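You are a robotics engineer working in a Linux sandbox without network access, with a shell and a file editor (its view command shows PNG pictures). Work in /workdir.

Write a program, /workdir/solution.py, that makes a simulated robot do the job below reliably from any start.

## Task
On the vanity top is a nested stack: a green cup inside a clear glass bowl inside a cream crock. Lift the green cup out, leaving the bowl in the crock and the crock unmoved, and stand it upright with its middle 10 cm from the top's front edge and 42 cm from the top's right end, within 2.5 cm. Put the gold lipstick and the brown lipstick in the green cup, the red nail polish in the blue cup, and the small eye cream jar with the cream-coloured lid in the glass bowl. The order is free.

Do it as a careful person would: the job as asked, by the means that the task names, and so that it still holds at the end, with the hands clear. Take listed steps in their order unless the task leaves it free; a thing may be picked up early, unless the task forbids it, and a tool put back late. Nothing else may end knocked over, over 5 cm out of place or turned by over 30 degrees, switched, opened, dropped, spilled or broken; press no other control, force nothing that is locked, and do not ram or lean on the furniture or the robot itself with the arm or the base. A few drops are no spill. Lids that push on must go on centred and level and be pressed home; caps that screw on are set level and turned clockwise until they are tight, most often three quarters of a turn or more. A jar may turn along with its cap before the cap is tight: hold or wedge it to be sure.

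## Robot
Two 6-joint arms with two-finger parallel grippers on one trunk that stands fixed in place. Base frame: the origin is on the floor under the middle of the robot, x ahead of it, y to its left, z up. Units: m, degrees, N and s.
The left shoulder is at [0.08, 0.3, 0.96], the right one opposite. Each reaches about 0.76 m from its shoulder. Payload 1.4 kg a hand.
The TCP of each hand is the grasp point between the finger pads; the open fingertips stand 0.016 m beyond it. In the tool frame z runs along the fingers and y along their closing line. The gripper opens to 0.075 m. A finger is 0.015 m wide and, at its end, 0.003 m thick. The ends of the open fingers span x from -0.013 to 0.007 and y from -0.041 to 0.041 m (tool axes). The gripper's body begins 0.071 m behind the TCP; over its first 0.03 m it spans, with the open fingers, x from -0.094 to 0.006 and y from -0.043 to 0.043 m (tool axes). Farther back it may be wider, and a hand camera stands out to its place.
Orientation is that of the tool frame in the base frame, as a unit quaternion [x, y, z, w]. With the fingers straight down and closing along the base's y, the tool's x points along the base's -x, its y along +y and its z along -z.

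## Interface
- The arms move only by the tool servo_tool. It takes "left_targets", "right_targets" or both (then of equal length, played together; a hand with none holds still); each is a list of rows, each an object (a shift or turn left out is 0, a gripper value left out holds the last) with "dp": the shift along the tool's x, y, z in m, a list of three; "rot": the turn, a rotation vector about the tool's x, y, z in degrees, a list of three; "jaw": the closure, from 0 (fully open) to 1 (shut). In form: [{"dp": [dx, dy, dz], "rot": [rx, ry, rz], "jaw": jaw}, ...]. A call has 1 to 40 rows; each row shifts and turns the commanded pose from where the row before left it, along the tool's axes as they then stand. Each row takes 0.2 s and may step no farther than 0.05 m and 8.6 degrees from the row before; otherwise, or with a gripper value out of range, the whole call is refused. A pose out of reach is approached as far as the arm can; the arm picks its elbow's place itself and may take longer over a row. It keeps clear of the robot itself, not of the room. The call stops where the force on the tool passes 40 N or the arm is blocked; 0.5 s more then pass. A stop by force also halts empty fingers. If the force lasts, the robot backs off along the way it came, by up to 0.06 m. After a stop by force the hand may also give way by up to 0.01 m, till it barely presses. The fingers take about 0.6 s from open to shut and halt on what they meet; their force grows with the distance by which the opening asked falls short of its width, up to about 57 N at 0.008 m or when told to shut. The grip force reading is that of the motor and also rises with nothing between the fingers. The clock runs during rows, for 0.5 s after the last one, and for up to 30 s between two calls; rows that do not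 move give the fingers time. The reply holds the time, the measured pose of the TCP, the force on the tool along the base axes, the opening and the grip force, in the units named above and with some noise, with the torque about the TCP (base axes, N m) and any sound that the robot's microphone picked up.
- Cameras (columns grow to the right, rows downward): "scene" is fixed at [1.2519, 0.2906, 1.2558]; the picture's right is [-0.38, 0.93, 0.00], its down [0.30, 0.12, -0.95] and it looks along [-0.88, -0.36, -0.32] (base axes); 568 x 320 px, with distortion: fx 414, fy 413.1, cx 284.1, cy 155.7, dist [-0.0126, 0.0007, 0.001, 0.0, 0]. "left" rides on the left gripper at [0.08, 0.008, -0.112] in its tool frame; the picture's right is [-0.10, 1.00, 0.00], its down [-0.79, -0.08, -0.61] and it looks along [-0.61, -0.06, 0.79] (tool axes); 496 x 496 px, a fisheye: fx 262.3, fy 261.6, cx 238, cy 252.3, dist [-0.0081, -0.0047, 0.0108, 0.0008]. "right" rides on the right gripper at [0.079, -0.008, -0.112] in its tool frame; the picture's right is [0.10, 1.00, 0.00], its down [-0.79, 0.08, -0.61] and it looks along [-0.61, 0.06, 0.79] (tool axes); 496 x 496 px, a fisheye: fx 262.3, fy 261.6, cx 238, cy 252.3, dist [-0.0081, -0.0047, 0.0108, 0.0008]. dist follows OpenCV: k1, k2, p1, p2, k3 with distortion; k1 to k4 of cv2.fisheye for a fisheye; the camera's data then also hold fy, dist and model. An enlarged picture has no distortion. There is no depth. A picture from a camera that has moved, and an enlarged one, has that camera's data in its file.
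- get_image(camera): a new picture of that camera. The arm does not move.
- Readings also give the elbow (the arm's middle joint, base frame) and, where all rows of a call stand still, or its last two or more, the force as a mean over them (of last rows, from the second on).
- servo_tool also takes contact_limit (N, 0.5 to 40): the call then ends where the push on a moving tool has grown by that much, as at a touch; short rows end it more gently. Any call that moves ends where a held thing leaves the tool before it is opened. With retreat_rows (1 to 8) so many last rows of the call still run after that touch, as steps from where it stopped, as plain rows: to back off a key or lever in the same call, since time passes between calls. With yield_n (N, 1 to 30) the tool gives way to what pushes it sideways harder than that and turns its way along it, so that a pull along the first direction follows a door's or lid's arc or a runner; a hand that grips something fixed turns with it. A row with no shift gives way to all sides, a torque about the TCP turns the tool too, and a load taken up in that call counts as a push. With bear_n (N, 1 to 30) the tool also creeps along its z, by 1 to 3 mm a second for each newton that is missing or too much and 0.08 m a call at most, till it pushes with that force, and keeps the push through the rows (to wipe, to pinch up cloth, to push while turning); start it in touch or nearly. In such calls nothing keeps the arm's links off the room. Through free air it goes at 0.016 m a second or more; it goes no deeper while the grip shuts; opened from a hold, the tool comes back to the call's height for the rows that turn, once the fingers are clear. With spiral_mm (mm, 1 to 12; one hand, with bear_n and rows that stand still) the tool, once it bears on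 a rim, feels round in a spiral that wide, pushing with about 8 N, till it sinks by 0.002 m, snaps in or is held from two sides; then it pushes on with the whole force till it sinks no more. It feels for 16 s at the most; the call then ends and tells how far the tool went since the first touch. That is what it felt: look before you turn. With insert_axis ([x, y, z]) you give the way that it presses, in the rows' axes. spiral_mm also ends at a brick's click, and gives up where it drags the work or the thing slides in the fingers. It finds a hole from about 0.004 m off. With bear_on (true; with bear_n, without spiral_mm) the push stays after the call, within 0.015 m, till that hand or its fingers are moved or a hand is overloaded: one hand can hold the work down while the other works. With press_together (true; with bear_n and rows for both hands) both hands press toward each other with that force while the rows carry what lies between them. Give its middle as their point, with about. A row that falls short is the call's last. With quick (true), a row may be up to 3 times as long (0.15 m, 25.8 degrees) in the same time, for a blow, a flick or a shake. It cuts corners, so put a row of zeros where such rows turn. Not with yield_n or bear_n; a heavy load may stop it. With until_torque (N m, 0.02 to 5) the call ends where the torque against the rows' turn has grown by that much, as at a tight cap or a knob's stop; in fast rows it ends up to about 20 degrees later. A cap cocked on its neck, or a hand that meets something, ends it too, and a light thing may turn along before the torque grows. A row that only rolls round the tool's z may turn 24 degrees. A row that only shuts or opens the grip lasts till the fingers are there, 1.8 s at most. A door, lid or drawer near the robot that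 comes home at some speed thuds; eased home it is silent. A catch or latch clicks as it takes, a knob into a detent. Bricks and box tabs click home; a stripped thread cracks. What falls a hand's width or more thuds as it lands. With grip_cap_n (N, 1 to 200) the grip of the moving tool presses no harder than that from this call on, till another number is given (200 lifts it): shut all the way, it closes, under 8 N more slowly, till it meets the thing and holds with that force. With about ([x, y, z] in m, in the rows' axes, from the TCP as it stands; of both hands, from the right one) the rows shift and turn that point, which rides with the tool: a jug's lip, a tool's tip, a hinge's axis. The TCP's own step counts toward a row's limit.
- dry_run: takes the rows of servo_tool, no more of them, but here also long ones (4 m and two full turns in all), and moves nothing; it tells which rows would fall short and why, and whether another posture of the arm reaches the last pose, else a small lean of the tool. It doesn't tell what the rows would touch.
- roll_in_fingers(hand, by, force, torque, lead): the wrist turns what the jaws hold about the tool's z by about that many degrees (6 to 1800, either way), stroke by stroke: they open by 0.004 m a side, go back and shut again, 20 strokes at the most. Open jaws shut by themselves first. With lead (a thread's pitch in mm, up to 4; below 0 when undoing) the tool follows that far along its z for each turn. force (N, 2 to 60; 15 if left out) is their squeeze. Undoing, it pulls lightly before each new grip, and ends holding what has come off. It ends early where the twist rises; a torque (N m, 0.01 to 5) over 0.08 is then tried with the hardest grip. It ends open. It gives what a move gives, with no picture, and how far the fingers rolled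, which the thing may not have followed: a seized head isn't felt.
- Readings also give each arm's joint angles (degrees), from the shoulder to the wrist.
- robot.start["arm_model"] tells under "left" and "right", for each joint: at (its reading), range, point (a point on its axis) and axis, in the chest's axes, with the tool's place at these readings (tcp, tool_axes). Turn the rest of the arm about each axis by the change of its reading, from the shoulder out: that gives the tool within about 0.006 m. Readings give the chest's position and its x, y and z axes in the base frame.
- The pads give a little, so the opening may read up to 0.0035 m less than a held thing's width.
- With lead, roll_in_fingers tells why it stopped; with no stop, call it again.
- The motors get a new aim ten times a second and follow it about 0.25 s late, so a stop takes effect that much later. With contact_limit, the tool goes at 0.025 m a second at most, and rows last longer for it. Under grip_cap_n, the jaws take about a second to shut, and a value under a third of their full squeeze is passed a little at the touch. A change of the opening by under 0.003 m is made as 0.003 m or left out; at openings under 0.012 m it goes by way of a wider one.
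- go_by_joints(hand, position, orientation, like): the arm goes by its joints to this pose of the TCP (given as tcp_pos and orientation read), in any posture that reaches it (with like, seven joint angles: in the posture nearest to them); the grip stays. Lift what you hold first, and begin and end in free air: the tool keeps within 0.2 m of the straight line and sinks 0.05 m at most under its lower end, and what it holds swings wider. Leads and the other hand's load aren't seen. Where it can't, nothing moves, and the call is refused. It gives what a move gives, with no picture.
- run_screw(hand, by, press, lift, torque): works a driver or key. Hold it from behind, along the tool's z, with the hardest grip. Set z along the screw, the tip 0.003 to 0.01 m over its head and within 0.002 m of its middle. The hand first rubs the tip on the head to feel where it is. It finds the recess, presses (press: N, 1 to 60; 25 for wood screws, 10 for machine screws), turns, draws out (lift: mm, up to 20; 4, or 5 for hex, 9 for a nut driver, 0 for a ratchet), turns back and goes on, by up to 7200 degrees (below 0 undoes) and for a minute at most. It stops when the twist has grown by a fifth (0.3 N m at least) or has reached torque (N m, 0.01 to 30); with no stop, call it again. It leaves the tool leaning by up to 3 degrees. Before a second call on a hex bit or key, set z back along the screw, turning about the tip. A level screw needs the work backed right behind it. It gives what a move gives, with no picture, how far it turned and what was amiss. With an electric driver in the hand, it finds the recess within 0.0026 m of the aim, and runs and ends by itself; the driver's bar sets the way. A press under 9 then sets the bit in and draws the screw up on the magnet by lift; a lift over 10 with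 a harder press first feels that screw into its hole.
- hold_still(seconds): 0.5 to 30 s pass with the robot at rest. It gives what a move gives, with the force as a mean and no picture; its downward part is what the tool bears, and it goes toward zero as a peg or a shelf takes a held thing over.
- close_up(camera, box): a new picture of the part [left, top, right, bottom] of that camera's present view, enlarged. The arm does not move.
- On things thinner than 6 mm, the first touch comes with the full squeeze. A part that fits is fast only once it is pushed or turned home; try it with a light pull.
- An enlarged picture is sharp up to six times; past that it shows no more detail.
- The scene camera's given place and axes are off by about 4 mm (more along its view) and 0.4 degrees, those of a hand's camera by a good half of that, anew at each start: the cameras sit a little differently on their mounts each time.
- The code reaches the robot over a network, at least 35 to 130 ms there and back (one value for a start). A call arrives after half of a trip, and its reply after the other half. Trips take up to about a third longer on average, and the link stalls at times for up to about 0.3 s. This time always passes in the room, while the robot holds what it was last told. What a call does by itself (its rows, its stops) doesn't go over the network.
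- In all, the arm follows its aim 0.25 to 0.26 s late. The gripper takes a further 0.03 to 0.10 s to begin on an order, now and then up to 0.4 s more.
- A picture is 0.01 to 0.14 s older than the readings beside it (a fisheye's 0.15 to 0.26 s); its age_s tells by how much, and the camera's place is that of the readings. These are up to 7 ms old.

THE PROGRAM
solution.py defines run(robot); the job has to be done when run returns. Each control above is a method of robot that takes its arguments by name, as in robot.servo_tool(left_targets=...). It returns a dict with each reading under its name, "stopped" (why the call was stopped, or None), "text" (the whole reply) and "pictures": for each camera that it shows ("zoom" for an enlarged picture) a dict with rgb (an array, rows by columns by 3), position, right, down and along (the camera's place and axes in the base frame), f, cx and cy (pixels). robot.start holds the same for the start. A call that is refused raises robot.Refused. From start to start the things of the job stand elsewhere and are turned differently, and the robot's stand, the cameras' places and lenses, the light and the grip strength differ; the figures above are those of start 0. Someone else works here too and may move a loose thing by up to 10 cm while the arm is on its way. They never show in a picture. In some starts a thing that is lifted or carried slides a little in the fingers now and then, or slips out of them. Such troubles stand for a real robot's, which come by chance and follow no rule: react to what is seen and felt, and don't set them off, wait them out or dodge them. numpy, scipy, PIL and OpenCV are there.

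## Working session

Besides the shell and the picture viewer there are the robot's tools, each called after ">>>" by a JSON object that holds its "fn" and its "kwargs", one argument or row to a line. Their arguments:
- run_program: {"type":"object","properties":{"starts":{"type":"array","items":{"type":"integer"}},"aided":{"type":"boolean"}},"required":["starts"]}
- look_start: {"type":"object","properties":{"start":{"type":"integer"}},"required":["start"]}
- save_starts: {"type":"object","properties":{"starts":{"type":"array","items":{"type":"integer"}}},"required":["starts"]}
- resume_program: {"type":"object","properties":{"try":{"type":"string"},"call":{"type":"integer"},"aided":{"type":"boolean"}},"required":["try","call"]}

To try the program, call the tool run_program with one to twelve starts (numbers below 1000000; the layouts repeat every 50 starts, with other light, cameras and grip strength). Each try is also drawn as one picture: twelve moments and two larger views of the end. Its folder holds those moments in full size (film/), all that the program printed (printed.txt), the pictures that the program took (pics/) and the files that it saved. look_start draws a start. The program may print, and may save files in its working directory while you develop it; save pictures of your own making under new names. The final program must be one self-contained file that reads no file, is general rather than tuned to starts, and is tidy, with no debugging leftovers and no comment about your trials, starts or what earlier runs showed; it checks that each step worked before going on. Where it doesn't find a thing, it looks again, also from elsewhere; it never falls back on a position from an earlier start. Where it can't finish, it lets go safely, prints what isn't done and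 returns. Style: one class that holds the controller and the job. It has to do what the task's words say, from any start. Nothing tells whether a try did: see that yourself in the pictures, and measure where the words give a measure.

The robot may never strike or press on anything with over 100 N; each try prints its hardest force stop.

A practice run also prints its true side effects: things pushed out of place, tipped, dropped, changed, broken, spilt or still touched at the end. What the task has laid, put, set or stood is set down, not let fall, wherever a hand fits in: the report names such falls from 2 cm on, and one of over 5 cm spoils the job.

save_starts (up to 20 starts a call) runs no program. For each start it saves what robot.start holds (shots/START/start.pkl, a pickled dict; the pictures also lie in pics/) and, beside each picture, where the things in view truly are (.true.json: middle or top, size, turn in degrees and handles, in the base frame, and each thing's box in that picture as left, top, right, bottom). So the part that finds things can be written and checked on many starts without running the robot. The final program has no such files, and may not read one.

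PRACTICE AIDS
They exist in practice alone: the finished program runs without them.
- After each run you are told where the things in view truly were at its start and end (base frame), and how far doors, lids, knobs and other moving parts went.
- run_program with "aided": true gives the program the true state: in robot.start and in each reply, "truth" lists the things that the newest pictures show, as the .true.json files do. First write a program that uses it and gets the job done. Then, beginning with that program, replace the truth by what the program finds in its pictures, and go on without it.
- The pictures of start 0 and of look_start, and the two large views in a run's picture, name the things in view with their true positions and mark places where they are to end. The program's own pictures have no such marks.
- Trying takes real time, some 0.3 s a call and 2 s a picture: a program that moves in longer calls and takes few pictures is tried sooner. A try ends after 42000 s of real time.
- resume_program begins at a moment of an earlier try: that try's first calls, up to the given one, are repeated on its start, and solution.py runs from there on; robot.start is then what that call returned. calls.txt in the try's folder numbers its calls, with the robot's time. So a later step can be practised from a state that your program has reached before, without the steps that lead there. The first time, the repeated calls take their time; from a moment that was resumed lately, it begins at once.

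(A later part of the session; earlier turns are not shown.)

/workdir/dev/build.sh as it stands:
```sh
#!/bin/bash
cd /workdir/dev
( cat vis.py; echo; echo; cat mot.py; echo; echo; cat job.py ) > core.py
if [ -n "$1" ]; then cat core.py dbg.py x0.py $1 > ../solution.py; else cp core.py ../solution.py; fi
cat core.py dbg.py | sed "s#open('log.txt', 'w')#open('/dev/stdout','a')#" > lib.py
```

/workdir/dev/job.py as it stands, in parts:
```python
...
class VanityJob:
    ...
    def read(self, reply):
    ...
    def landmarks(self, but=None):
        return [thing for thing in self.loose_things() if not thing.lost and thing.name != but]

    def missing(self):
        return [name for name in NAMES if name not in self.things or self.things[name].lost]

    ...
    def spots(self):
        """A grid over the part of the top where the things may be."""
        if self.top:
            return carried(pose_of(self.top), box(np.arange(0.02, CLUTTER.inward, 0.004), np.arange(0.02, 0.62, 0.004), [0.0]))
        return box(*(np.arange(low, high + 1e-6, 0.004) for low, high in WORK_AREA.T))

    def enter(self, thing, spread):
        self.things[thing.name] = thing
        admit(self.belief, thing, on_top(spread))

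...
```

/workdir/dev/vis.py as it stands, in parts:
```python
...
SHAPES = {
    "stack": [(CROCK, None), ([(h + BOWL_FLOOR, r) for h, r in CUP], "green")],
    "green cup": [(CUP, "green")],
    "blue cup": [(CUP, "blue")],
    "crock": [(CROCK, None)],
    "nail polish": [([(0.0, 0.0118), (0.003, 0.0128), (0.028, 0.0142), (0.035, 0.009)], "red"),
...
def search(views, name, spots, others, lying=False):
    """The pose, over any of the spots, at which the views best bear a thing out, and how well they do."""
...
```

```bash
cd /workdir/dev && cat job.py
```

```text
GOAL = np.array([0.10, 0.42, 0.0])
# heights of the grip on the thing, the point of the pads that meets its axis, and the opening before
GRIPS = {
    "green cup": Record(heights=(0.068, 0.077), pad=(-0.002, 0.0, 0.005), opening=WIDE),
    "gold lipstick": Record(heights=(0.064,), pad=(0.0, 0.0, 0.007), opening=0.048),
    "brown lipstick": Record(heights=(0.064,), pad=(0.0, 0.0, 0.007), opening=0.048),
    "nail polish": Record(heights=(0.059,), pad=(0.0, 0.0, 0.006), opening=0.044),
    "jar": Record(heights=(0.030,), pad=(0.0, 0.0, 0.005), opening=0.064),
}
GRIP_FORCE = 25
CHORES = {"nail polish": "blue cup", "green cup": None, "gold lipstick": "green cup",
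          "brown lipstick": "green cup", "jar": "crock"}
NAMES = [name for name in SHAPES if name != "stack"]


class VanityJob:
    def __init__(self, robot):
        self.robot = robot
        self.arms = [make_arm(robot.start, name) for name in ("left", "right")]
        self.scene = make_view(robot.start["pictures"]["scene"]).camera
        self.scene.name = "scene"
        self.belief = make_belief((self.scene, [0.005] * 3 + [0.007] * 3),
                                  *((arm, [0.05] * 6 + [0.004] * 3) for arm in self.arms))
        self.things, self.top, self.whites = {}, None, {}
        self.read(robot.start)
        for arm in self.arms:
            arm.sent = arm.seen_at = arm.angles

    # Moving the arms

    def read(self, reply):
        for arm in self.arms:
            angles = np.radians(reply[arm.name + "_joint angles"])[JOINTS]
            read = frame(reply[arm.name + "_tcp_pos"], Rotation.from_quat(reply[arm.name + "_orientation"]).as_matrix())
            tool, jacobian, _ = chain(arm, angles, true=False)
            weighted = jacobian.T * [25, 25, 25, 0.25, 0.25, 0.25]
            arm.angles = angles + np.linalg.solve(weighted @ jacobian + np.eye(6), weighted @ difference(read, tool))
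            arm.opening = reply[arm.name + "_width"]

    def anchor(self, arm, angles):
        """Go to a posture by an absolute command, from which later rows are reckoned."""
        pose = chain(arm, angles, true=False)[0]
        self.read(self.robot.go_by_joints(hand=arm.name, position=pose[:3, 3].tolist(),
                                          orientation=Rotation.from_matrix(pose[:3, :3]).as_quat().tolist(),
                                          like=np.insert(np.degrees(angles), 2, 0.0).tolist()))
        arm.sent = angles

    def send(self, arm, commands, jaw=None, **options):
        """Play joint commands as rows of the tool servo."""
        poses = chain(arm, np.vstack([arm.sent, commands]), true=False)[0]
        steps = np.linalg.inv(poses[:-1]) @ poses[1:]
        rows = [{"dp": step[:3, 3].tolist(), "rot": np.degrees(rotvec_of(step[:3, :3])).tolist()} for step in steps]
        if jaw is not None:
            rows[0]["jaw"] = jaw
        for k in range(0, len(rows), 40):
            reply = self.robot.servo_tool(**{arm.name + "_targets": rows[k:k + 40]}, **options)
            self.read(reply)
            arm.sent = np.array(commands[:k + 40][-1])
            if reply["stopped"] or "out of reach" in reply["text"]:
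                arm.sent = arm.angles
                raise RuntimeError(f"the {arm.name} arm stopped: {reply['stopped'] or 'out of reach'}")
        if arm.held and arm.opening < arm.grasp.width - 0.006:
            raise RuntimeError(f"the {arm.held.name} has left the fingers")

    def drive(self, arm, path, pace=0.025):
        """Follow joint waypoints, leading each joint by what its friction and the load hold back."""
        commands, here = [], arm.angles
        lead = arm.sent - arm.angles - arm.load * sag(arm, here)
        for goal in path:
            move = goal - here
            way = np.sign(move) * (np.abs(move) > 0.001)
            stuck = np.clip(way * lead, FRICTION, 2 * FRICTION) if np.abs(move).max() < 0.015 else FRICTION
            lead = np.where(way == 0, np.clip(lead, -0.7 * FRICTION, 0.7 * FRICTION), way * stuck)
            tools = chain(arm, np.linspace(here, goal, 9))[0]
            stride = np.linalg.norm(difference(tools[1:], tools[:-1]).reshape(-1, 2, 3), axis=2).max(axis=0)
            steps = np.linspace(here, goal, 2 + int(8 * max(stride[0] / pace, stride[1] / 0.09)))[1:]
            commands += list(steps + lead + arm.load * sag(arm, steps))
            here = goal
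        commands = np.clip(commands + commands[-1:] * 2, arm.low - 0.04, arm.high + 0.04)
        gap = chain(arm, np.array([arm.sent, commands[0]]))[0][:, :3, 3]
        self.send(arm, np.vstack([np.linspace(arm.sent, commands[0], 2 + int(np.linalg.norm(gap[1] - gap[0]) / 0.035))[1:-1], commands]))
        give = sag(arm, arm.angles) * (way != 0)
        gain = give * arm.load_doubt / (arm.load_doubt * give @ give + 0.005 ** 2)
        arm.load = np.clip(arm.load + gain @ (arm.sent - arm.angles - lead - arm.load * give), 0.0, 6.0)
        arm.load_doubt *= 1 - gain @ give

    def slide(self, arm, poses, pace=0.008):
        """Move the tool through poses that lie close together."""
        angles = solve(arm, poses)[0]
        if np.linalg.norm(difference(poses, chain(arm, angles)[0])[:, :3], axis=1).max() > 0.004:
            raise RuntimeError(f"the {arm.name} arm can't reach far enough")
        self.drive(arm, angles, pace)

    def settle(self, arm, pose, tolerance=0.0012):
        """Nudge the tool onto a pose; the last millimetres with the wrist, whose steps are finest."""
        for _ in range(7):
            tool, jacobian, _ = chain(arm, arm.angles)
            error = difference(pose, tool)
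            off = np.abs(error[:3] @ tool[:3, :3])
            if off[:2].max() > 0.007 or off[2] > 0.002 + tolerance or np.linalg.norm(error[3:]) > 0.05:
                self.slide(arm, pose[None])
            elif off[0] > 1.5 * tolerance or off[1] > tolerance:
                wrist = np.linalg.lstsq(jacobian[:3, 3:5], error[:3], rcond=None)[0]
                self.drive(arm, [arm.angles + np.r_[0, 0, 0, wrist, 0]])
            else:
                return

    def jaws(self, arm, opening):
        self.send(arm, [arm.sent] * (7 if opening == 0 else 3), jaw=1 - opening / WIDE, grip_cap_n=GRIP_FORCE)

    def room(self, opening, without=None, load=None, landing=0.0):
        """What a hand with this opening and load has to keep clear of."""
        for thing in self.things.values():
            if thing.within:
                set_pose(thing, pose_of(self.things[thing.within]) @ thing.seat)
        things = [thing for thing in self.things.values() if not without or without.name not in (thing.name, thing.within)]
        return Record(opening=opening, things=things, top=self.top, floor=TOP_Z, landing=landing,
                      load=np.zeros((0, 3)) if load is None else load)

    def travel(self, arm, goal):
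        if np.abs(goal - arm.angles).max() > 0.03:
            load = carried(arm.grasp.seat, skin(arm.held)) if arm.held else None
            path = route(arm, goal, self.room(arm.opening, arm.held, load))
            if path is None:
                raise RuntimeError(f"no free way for the {arm.name} arm")
            self.drive(arm, path)

    def park(self, but=None):
        for arm in self.arms:
            if arm is not but:
                self.travel(arm, parked(arm))

    def raise_hands(self):
        for arm in self.arms:
            self.slide(arm, strokes(tool_of(arm)[None], 0.1 * UP, [4.0])[0, 1:], pace=0.025)
            self.anchor(arm, parked(arm))

    # Seeing

    def loose_things(self):
        """The things that rest in the open, rather than in a hand or in the vessel that they are meant for."""
        held = [arm.held.name for arm in self.arms if arm.held]
        return [thing for thing in self.things.values() if not thing.within and thing.name not in held]

    def landmarks(self, but=None):
        return [thing for thing in self.loose_things() if not thing.lost and thing.name != but]

    def missing(self):
        return [name for name in NAMES if name not in self.things or self.things[name].lost]

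    def middle(self):
        return np.mean([thing.pos for thing in self.loose_things()] or WORK_AREA, axis=0) * [1, 1, 0] + TOP_Z * UP

    def scene_view(self):
        """A picture from the fixed camera, enlarged about the things once any is known."""
        if self.things:
            whole = make_view(self.robot.start["pictures"]["scene"], self.scene)
            margin = 0.16 if self.missing() else 0.06
            around = box((-margin, margin), (-margin, margin), (0.0, 0.1))
            spots = project(whole, np.vstack([thing.pos + around for thing in self.things.values()]))
            corners = np.clip([spots.min(axis=0), spots.max(axis=0)], 0, whole.clear.shape[::-1]).astype(int)
            picture = self.robot.close_up(camera="scene", box=corners.ravel().tolist())["pictures"]["zoom"]
        else:
            picture = self.robot.get_image(camera="scene")["pictures"]["scene"]
        view = make_view(picture, self.scene)
        balance(view, white_of(view, self.middle()))
        self.register(view)
        return view

    def hand_view(self, arm):
        """A picture from the hand, without the hand itself; its camera is where the arm's model expects it."""
        view = make_view(self.robot.get_image(camera=arm.name)["pictures"][arm.name])
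        tool = tool_of(arm)
        set_pose(view.camera, tool @ arm.lens)
        balance(view, self.whites.setdefault(arm.name, white_of(view, self.middle())))
        if not arm.calibrated and arm.opening > WIDE - 0.002:
            self.calibrate_lens(arm, view)
            set_pose(view.camera, tool @ arm.lens)
        mask_solids(view, [carried(tool, solid) for solid in hand_solids(arm.opening)], 3)
        self.expect(arm, view, np.r_[0.003 + 0.01 * np.abs(arm.angles - arm.seen_at), [0.0005] * 3])
        arm.seen_at = arm.angles
        return view

    def expect(self, arm, view, drift):
        """Enter a hand's camera in the belief, tied to its arm's errors, which may have drifted this far."""
        tool, jacobian, _ = chain(arm, arm.angles)
        camera = set_pose(view.camera, tool @ arm.lens)
        jacobian = np.c_[jacobian, np.eye(6, 3)]
        jacobian[:3] += np.cross(jacobian[3:].T, camera.pos - tool[:3, 3]).T
        loosen(self.belief, arm, drift)
        admit(self.belief, camera, [3e-4] * 3 + [1e-3] * 3, arm, jacobian)

    @staticmethod
    def calibrate_lens(arm, view):
        """Find the camera's true place on the hand from where it sees the open fingertips."""
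        fingers = Record(name="fingers", pos=np.zeros(3), opening=arm.opening, trace=trace_fingers)
        camera = set_pose(view.camera, arm.lens)
        fit([view], [fingers], make_belief((camera, [0.0025] * 3 + [0.002] * 3)), [12, 8, 5, 3, 3])
        edges = edge_evidence(view, fingers, [], 2)
        if (edges.strength.max(axis=1) > 0.3).mean() > 0.7:
            arm.lens, arm.calibrated = pose_of(camera), True

    def register(self, view, roughly=False, needed=()):
        """Update the belief from a picture, unless the picture then fails to bear the things out."""
        things = self.landmarks()
        for thing in things:
            loosen(self.belief, thing, on_top(0.0005))
        before = [(body, dict(vars(body))) for body in (self.belief, *self.belief.bodies.values())]
        fit([view], things, self.belief, [24] * roughly + [16, 10, 6, 4, 3],
            first_turn=aim_roughly(view, things, 0.17) if roughly else None)
        found = {thing.name: agreement(view, thing, self.landmarks(thing.name)) for thing in things}
        seen, borne = np.reshape(list(found.values()), (-1, 2)).T
        view.found = found
        if seen @ borne >= 0.45 * seen.sum() and all(found[t.name][0] > 0.15 and found[t.name][1] > 0.45 for t in needed):
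            return True
        for body, state in before:
            vars(body).update(state)
        return False

    def look(self, arm, *needed):
        """Look from the hand at close quarters; the `needed` things have to be about where they are expected."""
        view = self.hand_view(arm)
        if arm.held:
            self.check_hold(arm, view)
        for thing in needed:
            loosen(self.belief, thing, on_top(0.003))
        if not self.register(view, needed=needed) and needed:
            raise RuntimeError(f"the {needed[0].name} is not where it was")
        return view

    def check_hold(self, arm, view):
        """Find how the held thing lies in the fingers, then leave it out of the picture."""
        tool, grasp, others = tool_of(arm), arm.grasp, self.landmarks()
        pad = carried(tool, np.array([GRIPS[arm.held.name].pad]))[0]
        start = tool @ grasp.seat
        slide, pivot = choices(np.arange(-0.02, 0.0101, 0.002), np.arange(-36, 37, 3))
        slid = frame(pad) @ frame(rot=tool[:3, :3]) @ spun(1, pivot) @ frame(rot=tool[:3, :3].T) @ frame(-pad) @ start @ frame(slide[:, None] * UP)
        best = None
        for pose in (start, slid[likeness(view, arm.held, slid[:, :3, 3], slid[:, :3, 2]).argmax()]):
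            thing = make_thing(arm.held.name, pose[:3, 3], pose[:3, :3])
            modes = np.kron(np.eye(2), tool[:3, :3])
            modes[:3, 3:] = np.cross(tool[:3, :3].T, thing.pos - pad).T
            spread = modes @ np.diag([0.002, 0.0007, 0.002, 0.015, 0.05, 0.015]) ** 2 @ modes.T
            fit([view], [thing], make_belief((thing, spread)), [12, 8, 5, 3, 3], others + [thing])
            seen, borne = agreement(view, thing, others)
            if seen > 0.25 and borne > (best[0] + 0.15 if best else 0.4):
                best = borne, pose_of(thing)
        view.hold = best and best[0]
        if best:
            grasp.seat = np.linalg.inv(tool) @ best[1]
        set_pose(arm.held, tool @ grasp.seat)
        mask_solids(view, [carried(pose_of(arm.held), skin(arm.held))], 4)

    def overview(self, arm, focus, earlier):
        """Look down on `focus` from a place that differs from those of the earlier views."""
        targets = [thing.pos + 0.03 * UP for thing in self.loose_things()] or list(WORK_AREA)
        if not self.top:
            targets += list(self.middle() + box([-0.22, -0.1], [-0.15, 0.0, 0.2], [0.0]))
        self.park(but=arm)
        if not arm.calibrated:
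            self.jaws(arm, WIDE)
        self.travel(arm, viewpoint(arm, self.room(WIDE), focus, np.array(targets), earlier))
        known = arm.name in self.whites
        view = self.hand_view(arm)
        if not (known and self.register(view)):
            self.expect(arm, view, [0.02] * 6 + [0.002] * 3)
            if not self.register(view, roughly=True) and len(self.landmarks()) > 2:
                return None
        return view

    def spots(self):
        """A grid over the part of the top where the things may be."""
        if self.top:
            return carried(pose_of(self.top), box(np.arange(0.02, CLUTTER.inward, 0.004), np.arange(0.02, 0.62, 0.004), [0.0]))
        return box(*(np.arange(low, high + 1e-6, 0.004) for low, high in WORK_AREA.T))

    def enter(self, thing, spread):
        self.things[thing.name] = thing
        admit(self.belief, thing, on_top(spread))

    def account(self, views, least):
        """Doubt the things that the views contradict, and seek those that are missing."""
        for thing in self.landmarks():
            seen, borne = np.transpose([agreement(view, thing, self.landmarks(thing.name)) for view in views])
            thing.lost = seen.sum() > 0.5 and not np.any((seen > 0.3) & (borne > 0.5))
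        sought = self.missing()
        if "green cup" in sought:
            stack = search(views, "stack", self.spots(), [t for t in self.landmarks() if t.name != "crock"])
            if stack.score > least:
                self.enter(make_thing("crock", stack.thing.pos), 0.02)
                self.enter(make_thing("green cup", stack.thing.pos + BOWL_FLOOR * UP), 0.02)
        for lying in (False, True) if self.top else (False,):
            for name in self.missing():
                found = search(views, name, self.spots(), self.landmarks(), lying)
                if found.score > least:
                    self.enter(found.thing, 0.02)
        if self.missing() != sought:
            fit(views, self.landmarks(), self.belief, [5, 3, 3])

    def find_top(self, views):
        top = find_corner(views, self.landmarks())
        if top:
            fit(views, [top], make_belief((top, [0.01, 0.01, 1e-4, 1e-4, 1e-4, 0.05])), [10, 6, 4, 3], self.landmarks())
            self.top = top
            admit(self.belief, top, [0.01, 0.01, 1e-4, 1e-4, 1e-4, 0.03])
            fit(views, [top], self.belief, [4, 3], self.landmarks())

    def first_survey(self):
        self.account([self.scene_view()], 0.55)
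        views = [self.scene_view()]
        self.account(views, 0.6)
        for k in range(6):
            view = self.overview(self.arms[1 - k % 2], self.middle(), views)
            views += [view] if view else []
            if not self.top:
                self.find_top(views[1:])
            self.account(views, 0.55)
            if k and self.top and not self.missing():
                return

    def survey(self, arm, focus):
        """Look the top over, from ever new places for as long as a thing is missing."""
        views = []
        for k in range(5):
            if k == 1:
                self.park()
                views.append(self.scene_view())
            else:
                view = self.overview(arm, focus, views)
                views += [view] if view else []
            if views:
                self.account(views, 0.55)
                if not self.missing():
                    break
            focus = self.things[self.missing()[0]].pos if self.missing() else focus
        return views

    # Planning

    def destination(self, thing):
        vessel = self.things.get(CHORES[thing.name])
        return vessel.pos + VESSELS[vessel.name].floor * UP if vessel else self.top.pos + self.top.rot @ GOAL

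    def plan_release(self, arm, thing, hold):
        """The cheapest way down to the thing's destination with this hold (the tool's pose in the thing's frame)."""
        vessel, spot = self.things.get(CHORES[thing.name]), self.destination(thing)
        ahead = unit(np.cross(hold[:3, 1], UP))
        hold = frame(rot=[ahead, np.cross(UP, ahead), UP]) @ hold
        outward = spot - arm.points[0]
        shared = list(CHORES.values()).count(CHORES[thing.name]) > 1
        offsets = np.array([(0.012, 0, 0), (-0.012, 0, 0), (0.008, 0.009, 0), (0.008, -0.009, 0), (-0.008, 0.009, 0),
                            (-0.008, -0.009, 0)] if shared else [(0, 0, 0), (0.005, 0, 0)] if vessel else [(0, 0, 0)])
        swing, tilt, lean, drop, k = choices(
            (-30, -15, 0, 15, 30), (-14, -7, 0, 7, 14) if vessel else (0, 3), (0, 12),
            (0.003, 0.009, 0.015, 0.022, 0.03) if vessel else (0.002,), range(len(offsets)))
        lift = drop + profile(thing)[1][0] * np.abs(np.sin(np.radians(tilt)))
        heading = spun(2, np.degrees(np.arctan2(outward[1], outward[0])) + swing)
        poses = frame(spot + lift[:, None] * UP) @ heading @ frame(offsets[k]) @ spun(1, -tilt) @ hold
        rise = vessel.height - VESSELS[vessel.name].floor + 0.016 - drop if vessel else 0.03 + drop
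        paths = strokes(poses, rise[:, None] * UP, lean)
        base = (swing / 40) ** 2 + (tilt / (9 if vessel else 2)) ** 2 + (lean / 12) ** 2 + (drop / 0.012) ** 2 + 3 * (drop > 0.017)
        width = 2 * np.interp(hold[2, 3], *profile(thing))
        room = self.room(min(width + 0.007, WIDE), thing, carried(np.linalg.inv(hold), skin(thing)), 0.02)
        cost = rate(arm, paths, room, base)
        best = cost.argmin()
        return Record(cost=cost[best], path=frame(-spot) @ paths[best], note=(swing[best], tilt[best], lean[best], drop[best], offsets[k[best]]))

    def plan_grasp(self, thing):
        """The arm, the way in and the way up that suit both the picking up and the setting down."""
        grip = GRIPS[thing.name]
        rims = [other.pos[2] + other.height for other in self.landmarks(thing.name)
                if np.linalg.norm((other.pos - thing.pos)[:2]) < other.radius]
        rise = max(rims, default=thing.pos[2] + 0.01) - thing.pos[2] + 0.016
        spin, lean = choices(np.arange(0, 360, 5), (0, 10))
        options = []
        for arm in self.arms:
            for pitch, height in zip(*choices(np.arange(10, 81, 4), grip.heights)):
                hold = frame(height * UP) @ spun(1, 180.0 - pitch) @ frame(-np.array(grip.pad))
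                poses = pose_of(thing) @ spun(2, spin) @ hold
                inward, upward = strokes(poses, -0.05 * poses[:, :3, 2], 0 * lean), strokes(poses, rise * UP, lean)
                outward = unit((thing.pos - arm.points[0]) * [1, 1, 0])
                facing = np.cross(poses[:, :3, 1], UP) @ outward
                base = np.where(facing > 0.5, (pitch / 55) ** 2 + (lean / 10) ** 2 + 4 * (1 - facing), np.inf)
                cost = rate(arm, inward, self.room(grip.opening, thing), base)
                load = carried(np.linalg.inv(hold), skin(thing))
                cost = rate(arm, upward, self.room(2 * thing.radius, thing, load, 0.02), cost)
                best = cost.argmin()
                options.append(Record(cost=cost[best], arm=arm, hold=hold, inward=frame(-thing.pos) @ inward[best],
                                      upward=frame(-thing.pos) @ upward[best], note=(pitch, height, np.degrees(np.arccos(facing[best])).round(), lean[best])))
        chosen, least = None, np.inf
        for option in sorted(options, key=lambda option: option.cost):
            if option.cost + 1 < least:
                option.release = self.plan_release(option.arm, thing, option.hold)
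                if option.cost + option.release.cost < least:
                    chosen, least = option, option.cost + option.release.cost
        if chosen is None:
            raise RuntimeError(f"no way to carry the {thing.name}")
        return chosen

    # Handling

    def pick(self, thing):
        plan, grip = self.plan_grasp(thing), GRIPS[thing.name]
        arm = plan.arm
        self.park(but=arm)
        self.jaws(arm, grip.opening)
        self.travel(arm, solve(arm, frame(thing.pos) @ plan.inward[-1:])[0][0])
        self.look(arm, thing)
        self.slide(arm, frame(thing.pos) @ plan.inward[[3, 2]])
        self.look(arm, thing)
        self.settle(arm, frame(thing.pos) @ plan.inward[2])
        self.slide(arm, frame(thing.pos) @ plan.inward[[1, 0]], 0.005)
        self.settle(arm, frame(thing.pos) @ plan.inward[0])
        self.jaws(arm, 0.0)
        width = 2 * np.interp(plan.hold[2, 3], *profile(thing))
        if abs(arm.opening + 0.001 - width) > 0.005:
            raise RuntimeError(f"the fingers missed the {thing.name}")
        seat = np.linalg.inv(tool_of(arm)) @ pose_of(thing)
        arm.held, arm.grasp, arm.load, arm.load_doubt = thing, Record(seat=seat, width=arm.opening), 0.0, 4.0
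        loosen(self.belief, arm, [0.005] * 6 + [0.0] * 3)
        upward = frame(thing.pos) @ plan.upward
        self.slide(arm, upward[1:3])
        self.slide(arm, upward[3:])
        self.settle(arm, upward[-1], 0.004)
        self.look(arm)
        return arm

    def put(self, arm):
        thing = arm.held
        vessel = self.things.get(CHORES[thing.name])
        needed = [vessel] if vessel else []
        plan = self.plan_release(arm, thing, np.linalg.inv(arm.grasp.seat))
        if not np.isfinite(plan.cost):
            raise RuntimeError(f"no way to set the {thing.name} down")
        self.travel(arm, solve(arm, frame(self.destination(thing)) @ plan.path[-1:])[0][0])
        self.look(arm, *needed)
        plan = self.plan_release(arm, thing, np.linalg.inv(arm.grasp.seat))
        if not np.isfinite(plan.cost):
            raise RuntimeError(f"no way to set the {thing.name} down")
        self.settle(arm, frame(self.destination(thing)) @ plan.path[-1], 0.002)
        self.slide(arm, frame(self.destination(thing)) @ plan.path[[3, 2]])
        self.look(arm, *needed)
        self.settle(arm, frame(self.destination(thing)) @ plan.path[2], 0.002)
        self.slide(arm, frame(self.destination(thing)) @ plan.path[[1, 0]], 0.005)
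        self.settle(arm, frame(self.destination(thing)) @ plan.path[0], 0.002)
        if not vessel:
            arm.load = arm.load_doubt = 0.0
            self.slide(arm, frame(self.destination(thing) - 0.004 * UP) @ plan.path[:1], 0.002)
        foot = (tool_of(arm) @ arm.grasp.seat)[:3, 3]
        set_pose(thing, frame([foot[0], foot[1], self.destination(thing)[2]]))
        arm.held, arm.load, arm.load_doubt = None, 0.0, 0.0
        self.jaws(arm, min(arm.opening + 0.009, WIDE))
        if vessel:
            thing.within, thing.seat = vessel.name, np.linalg.inv(pose_of(vessel)) @ pose_of(thing)
            self.slide(arm, frame(self.destination(thing)) @ plan.path[1:4])
            loosen(self.belief, vessel, on_top(0.003))
        else:
            self.enter(thing, 0.006)
            tool = tool_of(arm)
            self.slide(arm, strokes(tool[None], -0.06 * tool[:3, 2], [0.0])[0, 1:])
```

```bash
cd /workdir/dev && cat dbg.py x0.py x1.py util.py vv.py d1.py; ls ../runs | tail -20
```

```text
# ---- debug harness ----
import pickle, time, traceback
np.set_printoptions(precision=4, suppress=True, linewidth=200)
_LOG = open('log.txt', 'w'); _DATA = []; _T0 = time.time()
def say(*a): print(*a, file=_LOG, flush=True)
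TN={'tumbler':'green cup','rinse cup':'blue cup','nail polish bottle':'nail polish','eye cream jar':'jar','salt crock':'crock'}
def true_things(truth):
    out={};top=[np.array(t['top']) for t in truth if t['name']=='right vanity top'][0]
    for t in truth:
        n=TN.get(t['name'])
        if t['name']=='lipstick': n='gold lipstick' if t['centre'][0]>top[0]-0.13 else 'brown lipstick'
        if n: out[n]=make_thing(n,t['centre'][:2]+[t['foot_top_z'][0]])
    u=np.array([-1,-1,0])/2**.5; v=np.array([1,-1,0])/2**.5
    return out,Record(name='top',pos=top+0.28*u-0.21*v,rot=np.array([v,-u,UP]).T,trace=trace_top,parts=[])
class Spy:
    def __init__(s,r): s.r=r; s.start=r.start; s.Refused=r.Refused; s.n=0; s.last=r.start; s.truth=None
    def __getattr__(s,k):
        def f(**kw):
            res=getattr(s.r,k)(**kw); s.n+=1
            if 'left_width' in res: s.last=res
            if res.get('pictures'): s.truth=res.get('truth')
            if res.get('stopped') or 'sound' in res.get('text','') or 'heard' in res.get('text',''): say('   !!',s.n,res.get('stopped'),[l for l in res['text'].split('\n') if not l.startswith(('left','right','chest','truth'))])
            _DATA.append((k,kw,res)); return res
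        return f
def mm(v): return (np.asarray(v)*1000).round(1).tolist()
def overlay(view,things,extra=()):
    im=(255*(np.clip(view.rgb,0,255)/255)**0.8).astype(np.uint8)
    cs,_=cv2.findContours(view.clear,cv2.RETR_LIST,cv2.CHAIN_APPROX_SIMPLE); cv2.drawContours(im,cs,-1,(255,0,255),1)
    for t in things:
        e=edge_evidence(view,t,[o for o in things if o.parts],2)
        if e is None: continue
        ok=(e.strength*(abs(e.where)<1.5)).sum(1)>0.2
        for p,o in zip(project(view,e.points),ok): cv2.circle(im,tuple(np.round(p*16).astype(int)),14,(0,255,0) if o else (255,0,0),-1,cv2.LINE_AA,4)
    for p in extra: cv2.circle(im,tuple(np.round(p*16).astype(int)),12,(255,255,0),-1,cv2.LINE_AA,4)
    return im
import copy
def strip(o):
    if isinstance(o,Record) and hasattr(o,'trace'): o.trace=o.trace if isinstance(o.trace,str) else o.trace.__name__
def snapshot(j):
    S={k:v for k,v in vars(j).items() if k not in('robot','known')}
    keep=[a.lens_view for a in j.arms]
    for a in j.arms: a.lens_view=None
    S=copy.deepcopy(S)
    for a,l in zip(j.arms,keep): a.lens_view=l
    for b in list(S['belief'].bodies.values())+list(S['things'].values())+[S['top']]: strip(b)
    return S
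def restore(j,S):
    keep=[a.lens_view for a in j.arms]; vars(j).update(copy.deepcopy(S))
    for a,l in zip(j.arms,keep): a.lens_view=l
    for b in list(j.belief.bodies.values())+list(j.things.values())+[j.top]:
        if isinstance(getattr(b,'trace',None),str): b.trace=globals()[b.trace]
_SN=[]
class Dbg(VanityJob):
    k=0
    def drive(s,arm,path,pace=0.025):
        a0=arm.angles.copy(); super().drive(arm,path,pace)
        t=tool_of(arm); e=difference(t,chain(arm,path[-1])[0])
        say('  drive',s.robot.n,arm.name[0],'err(tool)',mm(e[:3]@t[:3,:3]),'dq',np.degrees(path[-1]-a0).round(1).tolist(),'eq',np.degrees(arm.angles-path[-1]).round(2).tolist(),'load',round(float(arm.load),2),'F',s.robot.last[arm.name+'_wrist_force'])
    def jaws(s,arm,o):
        super().jaws(arm,o); say('  jaws',s.robot.n,round(o,4),'->',arm.opening,s.robot.last[arm.name+'_grasp_force'])
    def settle(s,arm,pose,tolerance=0.0012):
        n=s.robot.n; super().settle(arm,pose,tolerance); t=tool_of(arm); e=difference(t,pose)
        say(' settle',s.robot.n-n,mm(e[:3]@t[:3,:3]),np.degrees(e[3:]).round(1))
    def hand_view(s,arm):
        _SN.append((s.k+1,arm.name,s.robot.n,snapshot(s))); l=arm.lens; v=super().hand_view(arm); v.arm=arm; v.before=tool_of(arm)
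        if l is not arm.lens: say(' lens',arm.name,mm((arm.lens-l)[:3,3]))
        return v
    def scene_view(s):
        _SN.append((s.k+1,'scene',s.robot.n,snapshot(s))); return super().scene_view()
    def register(s,v,roughly=False,needed=()):
        ok=super().register(v,roughly,needed); s.k+=1; arm=getattr(v,'arm',None); ex=()
        F=' '.join(f'{n[:5]}:{a:.1f}/{b:.2f}' for n,(a,b) in v.found.items() if a>0.1)
        say('look',s.k,'call',s.robot.n,arm.name if arm else 'scene','ROUGH' if roughly else '','ok' if ok else 'FAIL',F,[(x.name,mm(x.pos[:2])) for x in needed],*(('jump',mm(difference(tool_of(arm),v.before)[:3])) if arm else ()))
        if arm and arm.held:
            h=arm.grasp.seat; pad=np.linalg.inv(h)@np.r_[GRIPS[arm.held.name].pad,1]
            say('   hold',getattr(v,'hold',None),'pad',mm([np.hypot(*pad[:2]),pad[2]]),'pitch',np.degrees(np.arctan2(-h[0,2],-h[2,2])).round(1),'y',mm(h[1,3]),'centre',mm((tool_of(arm)@h)[:3,3]+(tool_of(arm)@h)[:3,2]*{'nail polish':.018,'jar':.018,'green cup':.048}.get(arm.held.name,.033)),'w',arm.opening)
            ex=np.vstack([project(v,outline(arm.held,p,v.camera.pos,0.004)[0]) for p in arm.held.parts])
        if s.robot.truth:
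            new=[(x['name'][:9],x['centre'],x['tilt']) for x in s.robot.truth if (x['name'] in TN or x['name'] in('lipstick','glass blending bowl')) and (x['name'],x['centre']) not in s.known]
            if new: say('   truth',new)
            s.known+=[(x['name'],x.get('centre')) for x in s.robot.truth]
        cv2.imwrite(f'v{s.k:02d}.jpg',overlay(v,s.landmarks()+([s.top] if s.top else []),ex)[...,::-1]); return ok
    def account(s,views,*a):
        t=time.time(); b=dict(s.things); super().account(views,*a)
        new=[(n,mm(x.pos),round(float(x.rot[2,2]),1),np.round(support(views,x,s.landmarks(n)),2).tolist()) for n,x in s.things.items() if b.get(n) is not x]
        if new or s.missing(): say('account',len(views),new,'missing',s.missing(),round(time.time()-t,1),'s')
    def plan_grasp(s,thing,*a):
        t=time.time(); p=super().plan_grasp(thing,*a); say('PLAN',thing.name,p.arm.name,round(p.cost,1),np.array(p.note),round(p.release.cost,1),np.hstack(p.release.note),round(time.time()-t,1),'s'); return p
    def state(s): say('MAP',{n[:5]:mm(t.pos[:2]) for n,t in s.things.items()},'goal',s.top and mm((s.top.pos+s.top.rot@GOAL)[:2]))
def run(robot):
    j=Dbg(Spy(robot)); j.known=[(x['name'],x.get('centre')) for x in robot.start.get('truth',[])]
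    try:
        j.raise_hands(); j.first_survey(); j.state()
        for n in CHORES:
            arm=j.pick(j.things[n]); j.put(arm); j.survey(arm,j.destination(j.things[n])+0.06*UP); j.state()
        j.park()
    except Exception: say(traceback.format_exc())
    pickle.dump((robot.start,_DATA,_SN),open('log.pkl','wb'))
import pickle,sys,numpy as np,cv2,json,glob,os
from PIL import Image
np.set_printoptions(precision=4,suppress=True,linewidth=200)
def load(s): return pickle.load(open(f'/workdir/shots/{s}/start.pkl','rb'))
def grid(ims,n):
    h=max(i.shape[0] for i in ims);w=max(i.shape[1] for i in ims)
    rows=(len(ims)+n-1)//n
    G=np.zeros((rows*h,n*w,3),np.uint8)
    for k,i in enumerate(ims): G[k//n*h:k//n*h+i.shape[0],k%n*w:k%n*w+i.shape[1]]=i
    return G
def gam(im,g=0.7): return (255*(im/255.)**g).astype(np.uint8)
def show(ims,n,name='a',scale=1):
    G=grid(ims,n)
    if scale!=1: G=cv2.resize(G,None,fx=scale,fy=scale,interpolation=cv2.INTER_AREA if scale<1 else cv2.INTER_CUBIC)
    Image.fromarray(G).save(f'/workdir/view/{name}.png')
def log(run): return pickle.load(open(glob.glob(f'/workdir/runs/{run}*/log.pkl')[0],'rb'))
def pics(L): return [(t,c,p,r) for t,r,_ in L for c,p in r.get('pictures',{}).items()]
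import sys,glob,cv2
from util import *
run=glob.glob(f'/workdir/runs/{sys.argv[1]}*')[0]; ks=sys.argv[2].split(',')
ims=[]
for k in ks:
    im=cv2.imread(f'{run}/v{int(k):02d}.jpg')[...,::-1]
    if im.shape[0]==496: im=im[::-1,::-1]
    im=im.copy(); cv2.putText(im,k,(5,20),0,0.7,(255,255,255),2); ims.append(im)
show(ims,min(len(ims),int(sys.argv[3]) if len(sys.argv)>3 else 4),'a',float(sys.argv[4]) if len(sys.argv)>4 else 1)
from lib import *
from util import load,show
import sys,json,glob
class R:
    def __init__(s,st): s.start=st
    def get_image(s,camera): return s.start
bad=0
for s in range(*map(int,sys.argv[1:])):
    st=load(s); j=VanityJob(R(st)); T,top=true_things(json.load(open(glob.glob(f'/workdir/shots/{s}/pics/*scene.true.json')[0]))['things'])
    t=time.time(); v=j.scene_view(); j.account([v],0.55)
    print(s,' '.join(f"{n[:5]}:{np.linalg.norm(x.pos-T[n].pos)*1000:.0f}/{support([v],x,j.landmarks(n))[1]:.2f}" if n in T else n[:5]+':?' for n,x in j.things.items()),'MISSING',[m[:5] for m in j.missing()],round(time.time()-t,1))
004_start0
005_start47
006_start0
006_start10
006_start5
007_start5
008_start0
009_start0
010_start0
010_start10
```

View /workdir/start0/pics/000_scene.png

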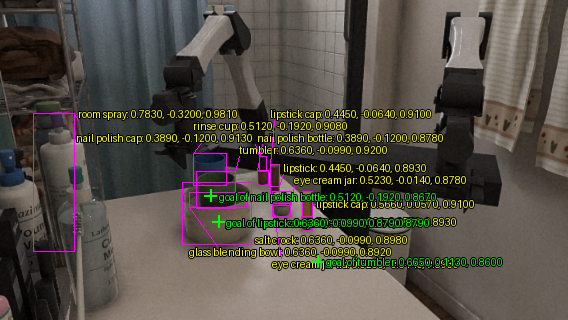

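```bash
cd /workdir/dev && python - <<'E'
s=open('job.py').read()
s=s.replace('''            for name in self.missing():
                found = search(views, name, self.spots(), self.landmarks(), lying)
                if found.score > least:
                    self.enter(found.thing, 0.02)
''','''            for name in self.missing():
                if self.top or name in STRIKING:
                    found = search(views, name, self.spots(), self.landmarks(), lying)
                    if found.score > least:
                        self.enter(found.thing, 0.02)
''')
s=s.replace('''NAMES = [name for name in SHAPES if name != "stack"]
''','''STRIKING = ["blue cup", "nail polish", "gold lipstick", "brown lipstick"]
NAMES = STRIKING + ["crock", "green cup", "jar"]
''')
open('job.py','w').write(s)
E
./build.sh x1.py
```

```text
(no output)
```

>>> {"fn": "run_program", "kwargs": {
  "starts": [0],
  "aided": true
}}

```text
start 0: the program ran to its end; ended at 102 s after 42 calls; force stops 0; side effects: none; picture: runs/011_start0/film.png
truly, at the start (base frame, m): tumbler middle [0.636, -0.099, 0.92], turned -135.0 degrees; right vanity top top [0.643, -0.064, 0.86], turned -135.0 degrees; eye cream jar middle [0.523, -0.014, 0.878], turned -135.0 degrees; glass blending bowl middle [0.636, -0.099, 0.892], turned -135.0 degrees; lipstick middle [0.566, 0.057, 0.893], turned -135.0 degrees; nail polish bottle middle [0.389, -0.12, 0.878], turned -135.0 degrees; rinse cup middle [0.512, -0.192, 0.908], turned 76.0 degrees; lipstick middle [0.445, -0.064, 0.893], turned -135.0 degrees; nail polish cap middle [0.389, -0.12, 0.913], turned -135.0 degrees; lipstick cap middle [0.445, -0.064, 0.91], turned -135.0 degrees; lipstick cap middle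 [0.566, 0.057, 0.91], turned -135.0 degrees; salt crock middle [0.636, -0.099, 0.898], turned -135.0 degrees; eye cream jar lid middle [0.523, -0.014, 0.893], turned -135.0 degrees; right vanity drawer middle [0.568, -0.105, 0.705], slid to 0.0 (shut 0.0, open 0.328); right tip-out tray middle [0.734, 0.277, 0.717], turned to -0.0 degrees (shut 0.0, open 40.0); room spray middle [0.783, -0.32, 0.981], turned -175.0 degrees
truly, at the end (base frame, m): tumbler middle [0.636, -0.099, 0.92], turned -135.0 degrees; right vanity top top [0.643, -0.064, 0.86], turned -135.0 degrees; eye cream jar middle [0.523, -0.014, 0.878], turned -135.0 degrees; glass blending bowl middle [0.636, -0.099, 0.892], turned -135.0 degrees; lipstick middle [0.566, 0.057, 0.893], turned -135.0 degrees; nail polish bottle middle [0.504, -0.199, 0.882], turned -165.0 degrees; rinse cup middle [0.51, -0.193, 0.908], turned 76.0 degrees; lipstick middle [0.445, -0.064, 0.893], turned -135.0 degrees; salt crock middle [0.636, -0.099, 0.898], turned -135.0 degrees; eye cream jar lid middle [0.523, -0.014, 0.893], turned -135.0 degrees; lipstick cap middle [0.566, 0.057, 0.91], turned -135.0 degrees; nail polish cap middle [0.504, -0.199, 0.917], turned -165.0 degrees; lipstick cap middle [0.445, -0.064, 0.91], turned -135.0 degrees; deodorant bottle middle [0.842, -0.202, 0.922], turned 155.0 degrees; right vanity drawer middle [0.568, -0.105, 0.705], slid to 0.0 (shut 0.0, open 0.328); detangler spray middle [0.82, -0.257, 0.974], turned -110.0 degrees
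truly, parts that move: right vanity drawer slides from 0 (shut) to 328 (open) mm: 0 at the start, 0 to 0 on the way, 0 at the end; right tip-out tray turns from 0 (shut) to 40 (open) degrees: -0 at the start, -0 to -0 on the way, -0 at the end; room spray button slides from 0 (shut) to 3 (open) mm: -0 at the start, -0 to -0 on the way, -0 at the end; detangler spray button slides from 0 (shut) to 6 (open) mm: -0 at the start, -0 to -0 on the way, -0 at the end
```

```bash
cd /workdir && cut -c1-330 runs/011_start0/log.txt
```

```text
  drive 1 l err(tool) [1.2, 0.2, 2.2] dq [-0.0, -6.1, -14.8, 16.9, -0.0, -0.0] eq [-0.08, 0.36, 0.09, 0.21, -0.07, 0.12] load 0.0 F [1.0, 0.7, -2.2]
  drive 3 r err(tool) [0.2, -0.1, 0.6] dq [-0.0, -6.2, -14.7, 16.9, -0.0, -0.0] eq [-0.01, 0.4, -0.35, 0.41, 0.01, -0.06] load 0.0 F [-3.0, 0.5, -3.7]
look 1 call 5 scene  ok  []
account 1 [('crock', [625.2, -104.0, 860.0], 1.0, [0.84, 0.95]), ('green cup', [625.3, -104.1, 872.0], 1.0, [0.62, 0.97]), ('blue cup', [489.1, -203.1, 860.0], 1.0, [0.52, 0.98]), ('nail polish', [370.5, -125.9, 860.0], 1.0, [0.69, 1.0]), ('gold lipstick', [554.0, 54.7, 860.0], 1.0, [1.0, 0.96]), ('brown lipstick', [425.8, -69.7
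look 2 call 6 scene  ok crock:0.8/0.99 green:0.6/0.98 blue :0.5/0.99 nail :0.8/1.00 gold :1.0/0.85 brown:1.0/0.78 []
account 1 [] missing ['jar'] 0.0 s
  jaws 7 0.075 -> 0.075 0.1
  drive 8 r err(tool) [0.6, 0.8, -1.6] dq [61.0, 36.4, -56.0, 14.3, 12.4, -89.9] eq [-0.05, -0.28, 0.16, 0.07, -0.01, 0.25] load 0.0 F [-3.0, -3.6, -3.3]
 lens right [0.9, 0.0, -0.1]
look 3 call 9 right ROUGH ok crock:1.0/0.99 green:1.0/0.60 blue :1.0/0.79 nail :0.6/1.00 gold :1.0/1.00 brown:1.0/0.70 [] jump [-15.4, 7.0, 5.4]
account 2 [('jar', [514.7, -14.1, 859.9], 1.0, [1.16, 0.91])] missing [] 0.5 s
  drive 10 r err(tool) [-0.4, 0.4, -0.6] dq [-63.5, -34.6, 54.3, -14.7, -15.3, 92.4] eq [0.19, -0.14, 0.01, -0.07, 0.19, 0.01] load 0.0 F [3.4, -0.4, 2.3]
  jaws 11 0.075 -> 0.075 0.1
  drive 12 l err(tool) [-0.5, 0.6, -1.5] dq [45.2, 46.9, -46.8, 9.7, -9.1, 93.0] eq [-0.01, -0.49, 0.54, -0.22, 0.3, -0.02] load 0.0 F [-5.2, 1.7, -2.5]
 lens left [0.3, -0.3, 2.0]
look 4 call 13 left ROUGH ok crock:0.8/0.79 green:0.7/0.82 blue :1.0/0.75 nail :0.7/0.69 gold :1.0/0.94 brown:1.0/0.55 jar:0.7/0.81 [] jump [-12.4, 4.8, -0.6]
MAP {'crock': [629.5, -100.6], 'green': [630.1, -100.5], 'blue ': [502.6, -194.6], 'nail ': [378.2, -121.2], 'gold ': [558.1, 57.3], 'brown': [435.5, -64.6], 'jar': [515.2, -14.8]} goal [653.5, 112.6]
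PLAN nail polish right 0.6 [22.     0.059  1.     0.   ] 3.9 [0.    0.    0.    0.015 0.    0.    0.   ] 2.6 s
  drive 14 l err(tool) [1.0, 1.3, -0.7] dq [-45.4, -45.8, 46.3, -12.7, 8.2, -92.5] eq [-0.33, -0.2, 0.13, 0.09, -0.09, -0.08] load 0.0 F [2.6, 1.3, 1.8]
  jaws 15 0.044 -> 0.0439 0.1
  drive 16 r err(tool) [1.4, -0.2, 0.8] dq [48.5, 17.0, 4.3, -11.5, 5.0, 6.9] eq [0.01, -0.13, 0.42, -0.2, 0.17, 0.25] load 0.0 F [-1.2, -1.9, 0.2]
look 5 call 17 right  ok crock:0.1/0.79 blue :0.9/0.73 nail :0.8/0.82 gold :0.3/0.91 brown:0.8/0.91 jar:0.4/0.91 [('nail polish', [380.0, -120.4])] jump [0.3, -3.7, 2.6]
  drive 18 r err(tool) [-0.1, -0.5, 0.2] dq [1.2, 3.5, 1.6, -5.1, 1.1, -0.4] eq [0.06, 0.15, -0.17, 0.14, 0.32, 0.05] load 0.0 F [0.2, -0.7, 2.1]
look 6 call 19 right  ok crock:0.1/1.00 blue :0.9/0.78 nail :0.8/0.84 gold :0.2/1.00 brown:0.8/0.96 jar:0.4/0.85 [('nail polish', [381.0, -120.7])] jump [1.5, -1.1, -0.6]
  drive 20 r err(tool) [-0.2, -0.3, -0.1] dq [0.0, 0.0, 0.0, 0.0, -0.5, 0.0] eq [-0.02, -0.01, -0.01, -0.02, 0.03, -0.09] load 0.0 F [-0.3, -0.6, 1.5]
 settle 1 [-0.1, -0.3, 0.6] [0.3 0.4 0.2]
  drive 21 r err(tool) [0.2, -1.4, -0.1] dq [0.3, 2.7, 2.1, -4.9, 0.7, 0.3] eq [-0.15, -0.13, 0.18, -0.15, 0.06, -0.25] load 0.0 F [0.1, 0.0, 2.1]
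  drive 22 r err(tool) [-0.3, -0.0, 1.2] dq [0.0, 0.0, 0.0, -0.0, -0.5, 0.0] eq [0.02, 0.1, 0.12, -0.34, 0.04, -0.0] load 0.0 F [1.0, 1.3, 1.1]
 settle 1 [-0.3, -0.0, 1.1] [ 0.3 -0.1  0.2]
  jaws 23 0.0 -> 0.0149 21.3
  drive 24 r err(tool) [3.1, -0.6, 2.7] dq [0.1, -0.6, -2.6, 3.4, 0.5, 0.1] eq [-0.14, 0.33, 0.3, 0.05, -0.14, -0.16] load 1.06 F [1.0, -0.7, -3.2]
  drive 25 r err(tool) [0.4, -0.7, 0.1] dq [0.1, -0.7, -2.8, 2.8, 0.1, 0.2] eq [-0.12, -0.05, 0.11, -0.03, -0.06, -0.13] load 1.08 F [0.3, -0.7, -2.7]
 settle 0 [0.4, -0.7, 0.1] [-0.  0.  0.]
look 7 call 26 right  ok crock:0.3/0.83 blue :1.0/0.92 brown:0.1/0.99 jar:0.2/0.93 [] jump [0.5, -0.3, -1.0]
   hold 0.7940451340674833 pad [1.1, 58.2] pitch 23.1 y -0.5 centre [382.0, -121.9, 903.3] w 0.0149
   truth [('nail poli', [0.388, -0.122, 0.905], 1)]
  drive 27 r err(tool) [1.3, -0.7, -2.4] dq [-15.4, 23.6, -53.0, 28.3, 0.3, 1.5] eq [-0.0, -0.78, 0.89, -0.27, 0.18, -0.18] load 0.85 F [-4.1, -0.3, -2.6]
look 8 call 28 right  ok crock:0.4/0.68 green:0.3/0.95 blue :0.8/0.62 gold :0.9/0.90 brown:1.0/1.00 jar:0.5/0.97 [('blue cup', [508.2, -194.5])] jump [-0.7, -0.5, 1.9]
   hold 0.6942192910934594 pad [2.8, 58.9] pitch 19.4 y 0.3 centre [505.7, -194.7, 992.4] w 0.0149
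   truth [('nail poli', [0.507, -0.194, 0.992], 1)]
  drive 29 r err(tool) [-0.1, 0.2, 0.2] dq [-0.0, -9.4, 17.4, -16.0, 0.2, 0.5] eq [0.0, 0.04, -0.04, -0.02, -0.02, 0.11] load 0.85 F [3.9, 1.6, 0.7]
 settle 1 [-0.1, 0.2, 0.2] [ 0.1  0.  -0.1]
  drive 30 r err(tool) [-2.3, -0.7, -1.1] dq [0.0, 4.5, 2.1, -0.6, 0.0, -0.1] eq [-0.04, -0.15, -0.09, -0.31, 0.11, -0.01] load 0.7 F [-1.2, 0.3, -0.1]
look 9 call 31 right  ok crock:0.4/0.72 green:0.2/0.95 blue :0.9/0.67 gold :0.8/1.00 brown:1.0/0.91 jar:0.8/0.95 [('blue cup', [507.3, -194.4])] jump [-0.0, -0.5, -0.6]
   hold 0.5132374311582846 pad [2.2, 58.2] pitch 18.5 y 0.2 centre [514.8, -194.4, 946.1] w 0.0149
   truth [('nail poli', [0.515, -0.194, 0.946], 4)]
 settle 0 [-2.6, -1.5, -0.3] [-0.  -0.4 -0.1]
  drive 32 r err(tool) [0.7, 1.3, -2.3] dq [0.1, 5.7, 0.6, 0.1, -0.1, 0.1] eq [0.09, -0.25, -0.07, 0.42, -0.23, -0.04] load 0.65 F [-4.2, -1.1, -1.9]
 settle 0 [0.7, 1.3, -2.3] [0.2 0.1 0.2]
  jaws 33 0.0239 -> 0.0239 0.2
  drive 34 r err(tool) [2.0, -1.1, 2.2] dq [-0.1, -8.1, -0.9, -0.2, 0.2, 0.0] eq [-0.12, 0.53, -0.34, 0.56, 0.08, 0.08] load 0.0 F [0.7, 0.6, -1.7]
  drive 35 r err(tool) [0.3, 3.0, 2.4] dq [6.7, -17.3, 9.7, 20.2, -6.2, -107.5] eq [-0.2, 0.26, 0.13, 0.52, -0.13, -0.04] load 0.0 F [2.5, 0.5, 1.6]
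look 10 call 36 right  ok crock:0.8/0.90 green:0.8/0.76 blue :1.0/0.68 gold :1.0/0.97 brown:1.0/0.92 jar:0.5/0.99 [] jump [1.5, -0.4, 2.6]
   truth [('nail poli', [0.504, -0.199, 0.882], 0), ('rinse cup', [0.51, -0.193, 0.908], 0)]
MAP {'crock': [633.1, -100.9], 'green': [633.2, -100.1], 'blue ': [504.5, -194.8], 'nail ': [506.2, -192.2], 'gold ': [561.4, 57.3], 'brown': [439.4, -63.7], 'jar': [518.6, -13.3]} goal [655.9, 114.1]
PLAN green cup left 3.9 [58.     0.077  0.    10.   ] 0.4 [0.    0.    0.    0.002 0.    0.    0.   ] 1.4 s
  drive 37 r err(tool) [-0.4, -0.7, -0.8] dq [-38.1, -21.2, 22.0, -17.9, 1.6, 99.9] eq [0.09, -0.09, -0.09, 0.02, 0.34, -0.19] load 0.0 F [3.1, -0.5, 1.8]
  jaws 38 0.075 -> 0.075 0.1
  drive 39 l err(tool) [5.7, -2.2, -0.7] dq [54.9, 60.3, -43.0, -43.7, 5.0, 8.2] eq [0.18, -0.31, 0.86, 0.43, -0.02, 0.13] load 0.0 F [-5.4, 4.7, -1.0]
look 11 call 40 left  ok crock:0.8/0.91 green:0.5/0.94 blue :0.7/0.93 jar:0.2/0.31 [('green cup', [634.9, -102.4])] jump [2.6, -0.3, -8.9]
  drive 41 l err(tool) [-0.6, 0.9, -1.9] dq [-0.0, 8.0, -13.5, 3.7, 0.0, 0.5] eq [0.03, -0.55, 0.69, -0.16, 0.38, -0.17] load 0.0 F [-8.5, 6.6, -1.6]
look 12 call 42 left  ok crock:0.8/0.94 green:0.5/1.00 blue :0.5/0.83 [('green cup', [634.7, -102.5])] jump [0.6, -0.9, -0.4]
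 settle 0 [-0.8, 0.7, -0.7] [ 0.  -0.4  0.2]
Traceback (most recent call last):
  File "solution.py", line 1306, in run
    arm=j.pick(j.things[n]); j.put(arm); j.survey(arm,j.destination(j.things[n])+0.06*UP); j.state()
  File "solution.py", line 1161, in pick
    self.slide(arm, frame(thing.pos) @ plan.inward[[1, 0]], 0.005)
    ~~~~~~~~~~^^^^^^^^^^^^^^^^^^^^^^^^^^^^^^^^^^^^^^^^^^^^^^^^^^^^
  File "solution.py", line 839, in slide
    raise RuntimeError(f"the {arm.name} arm can't reach far enough")
RuntimeError: the left arm can't reach far enough
```

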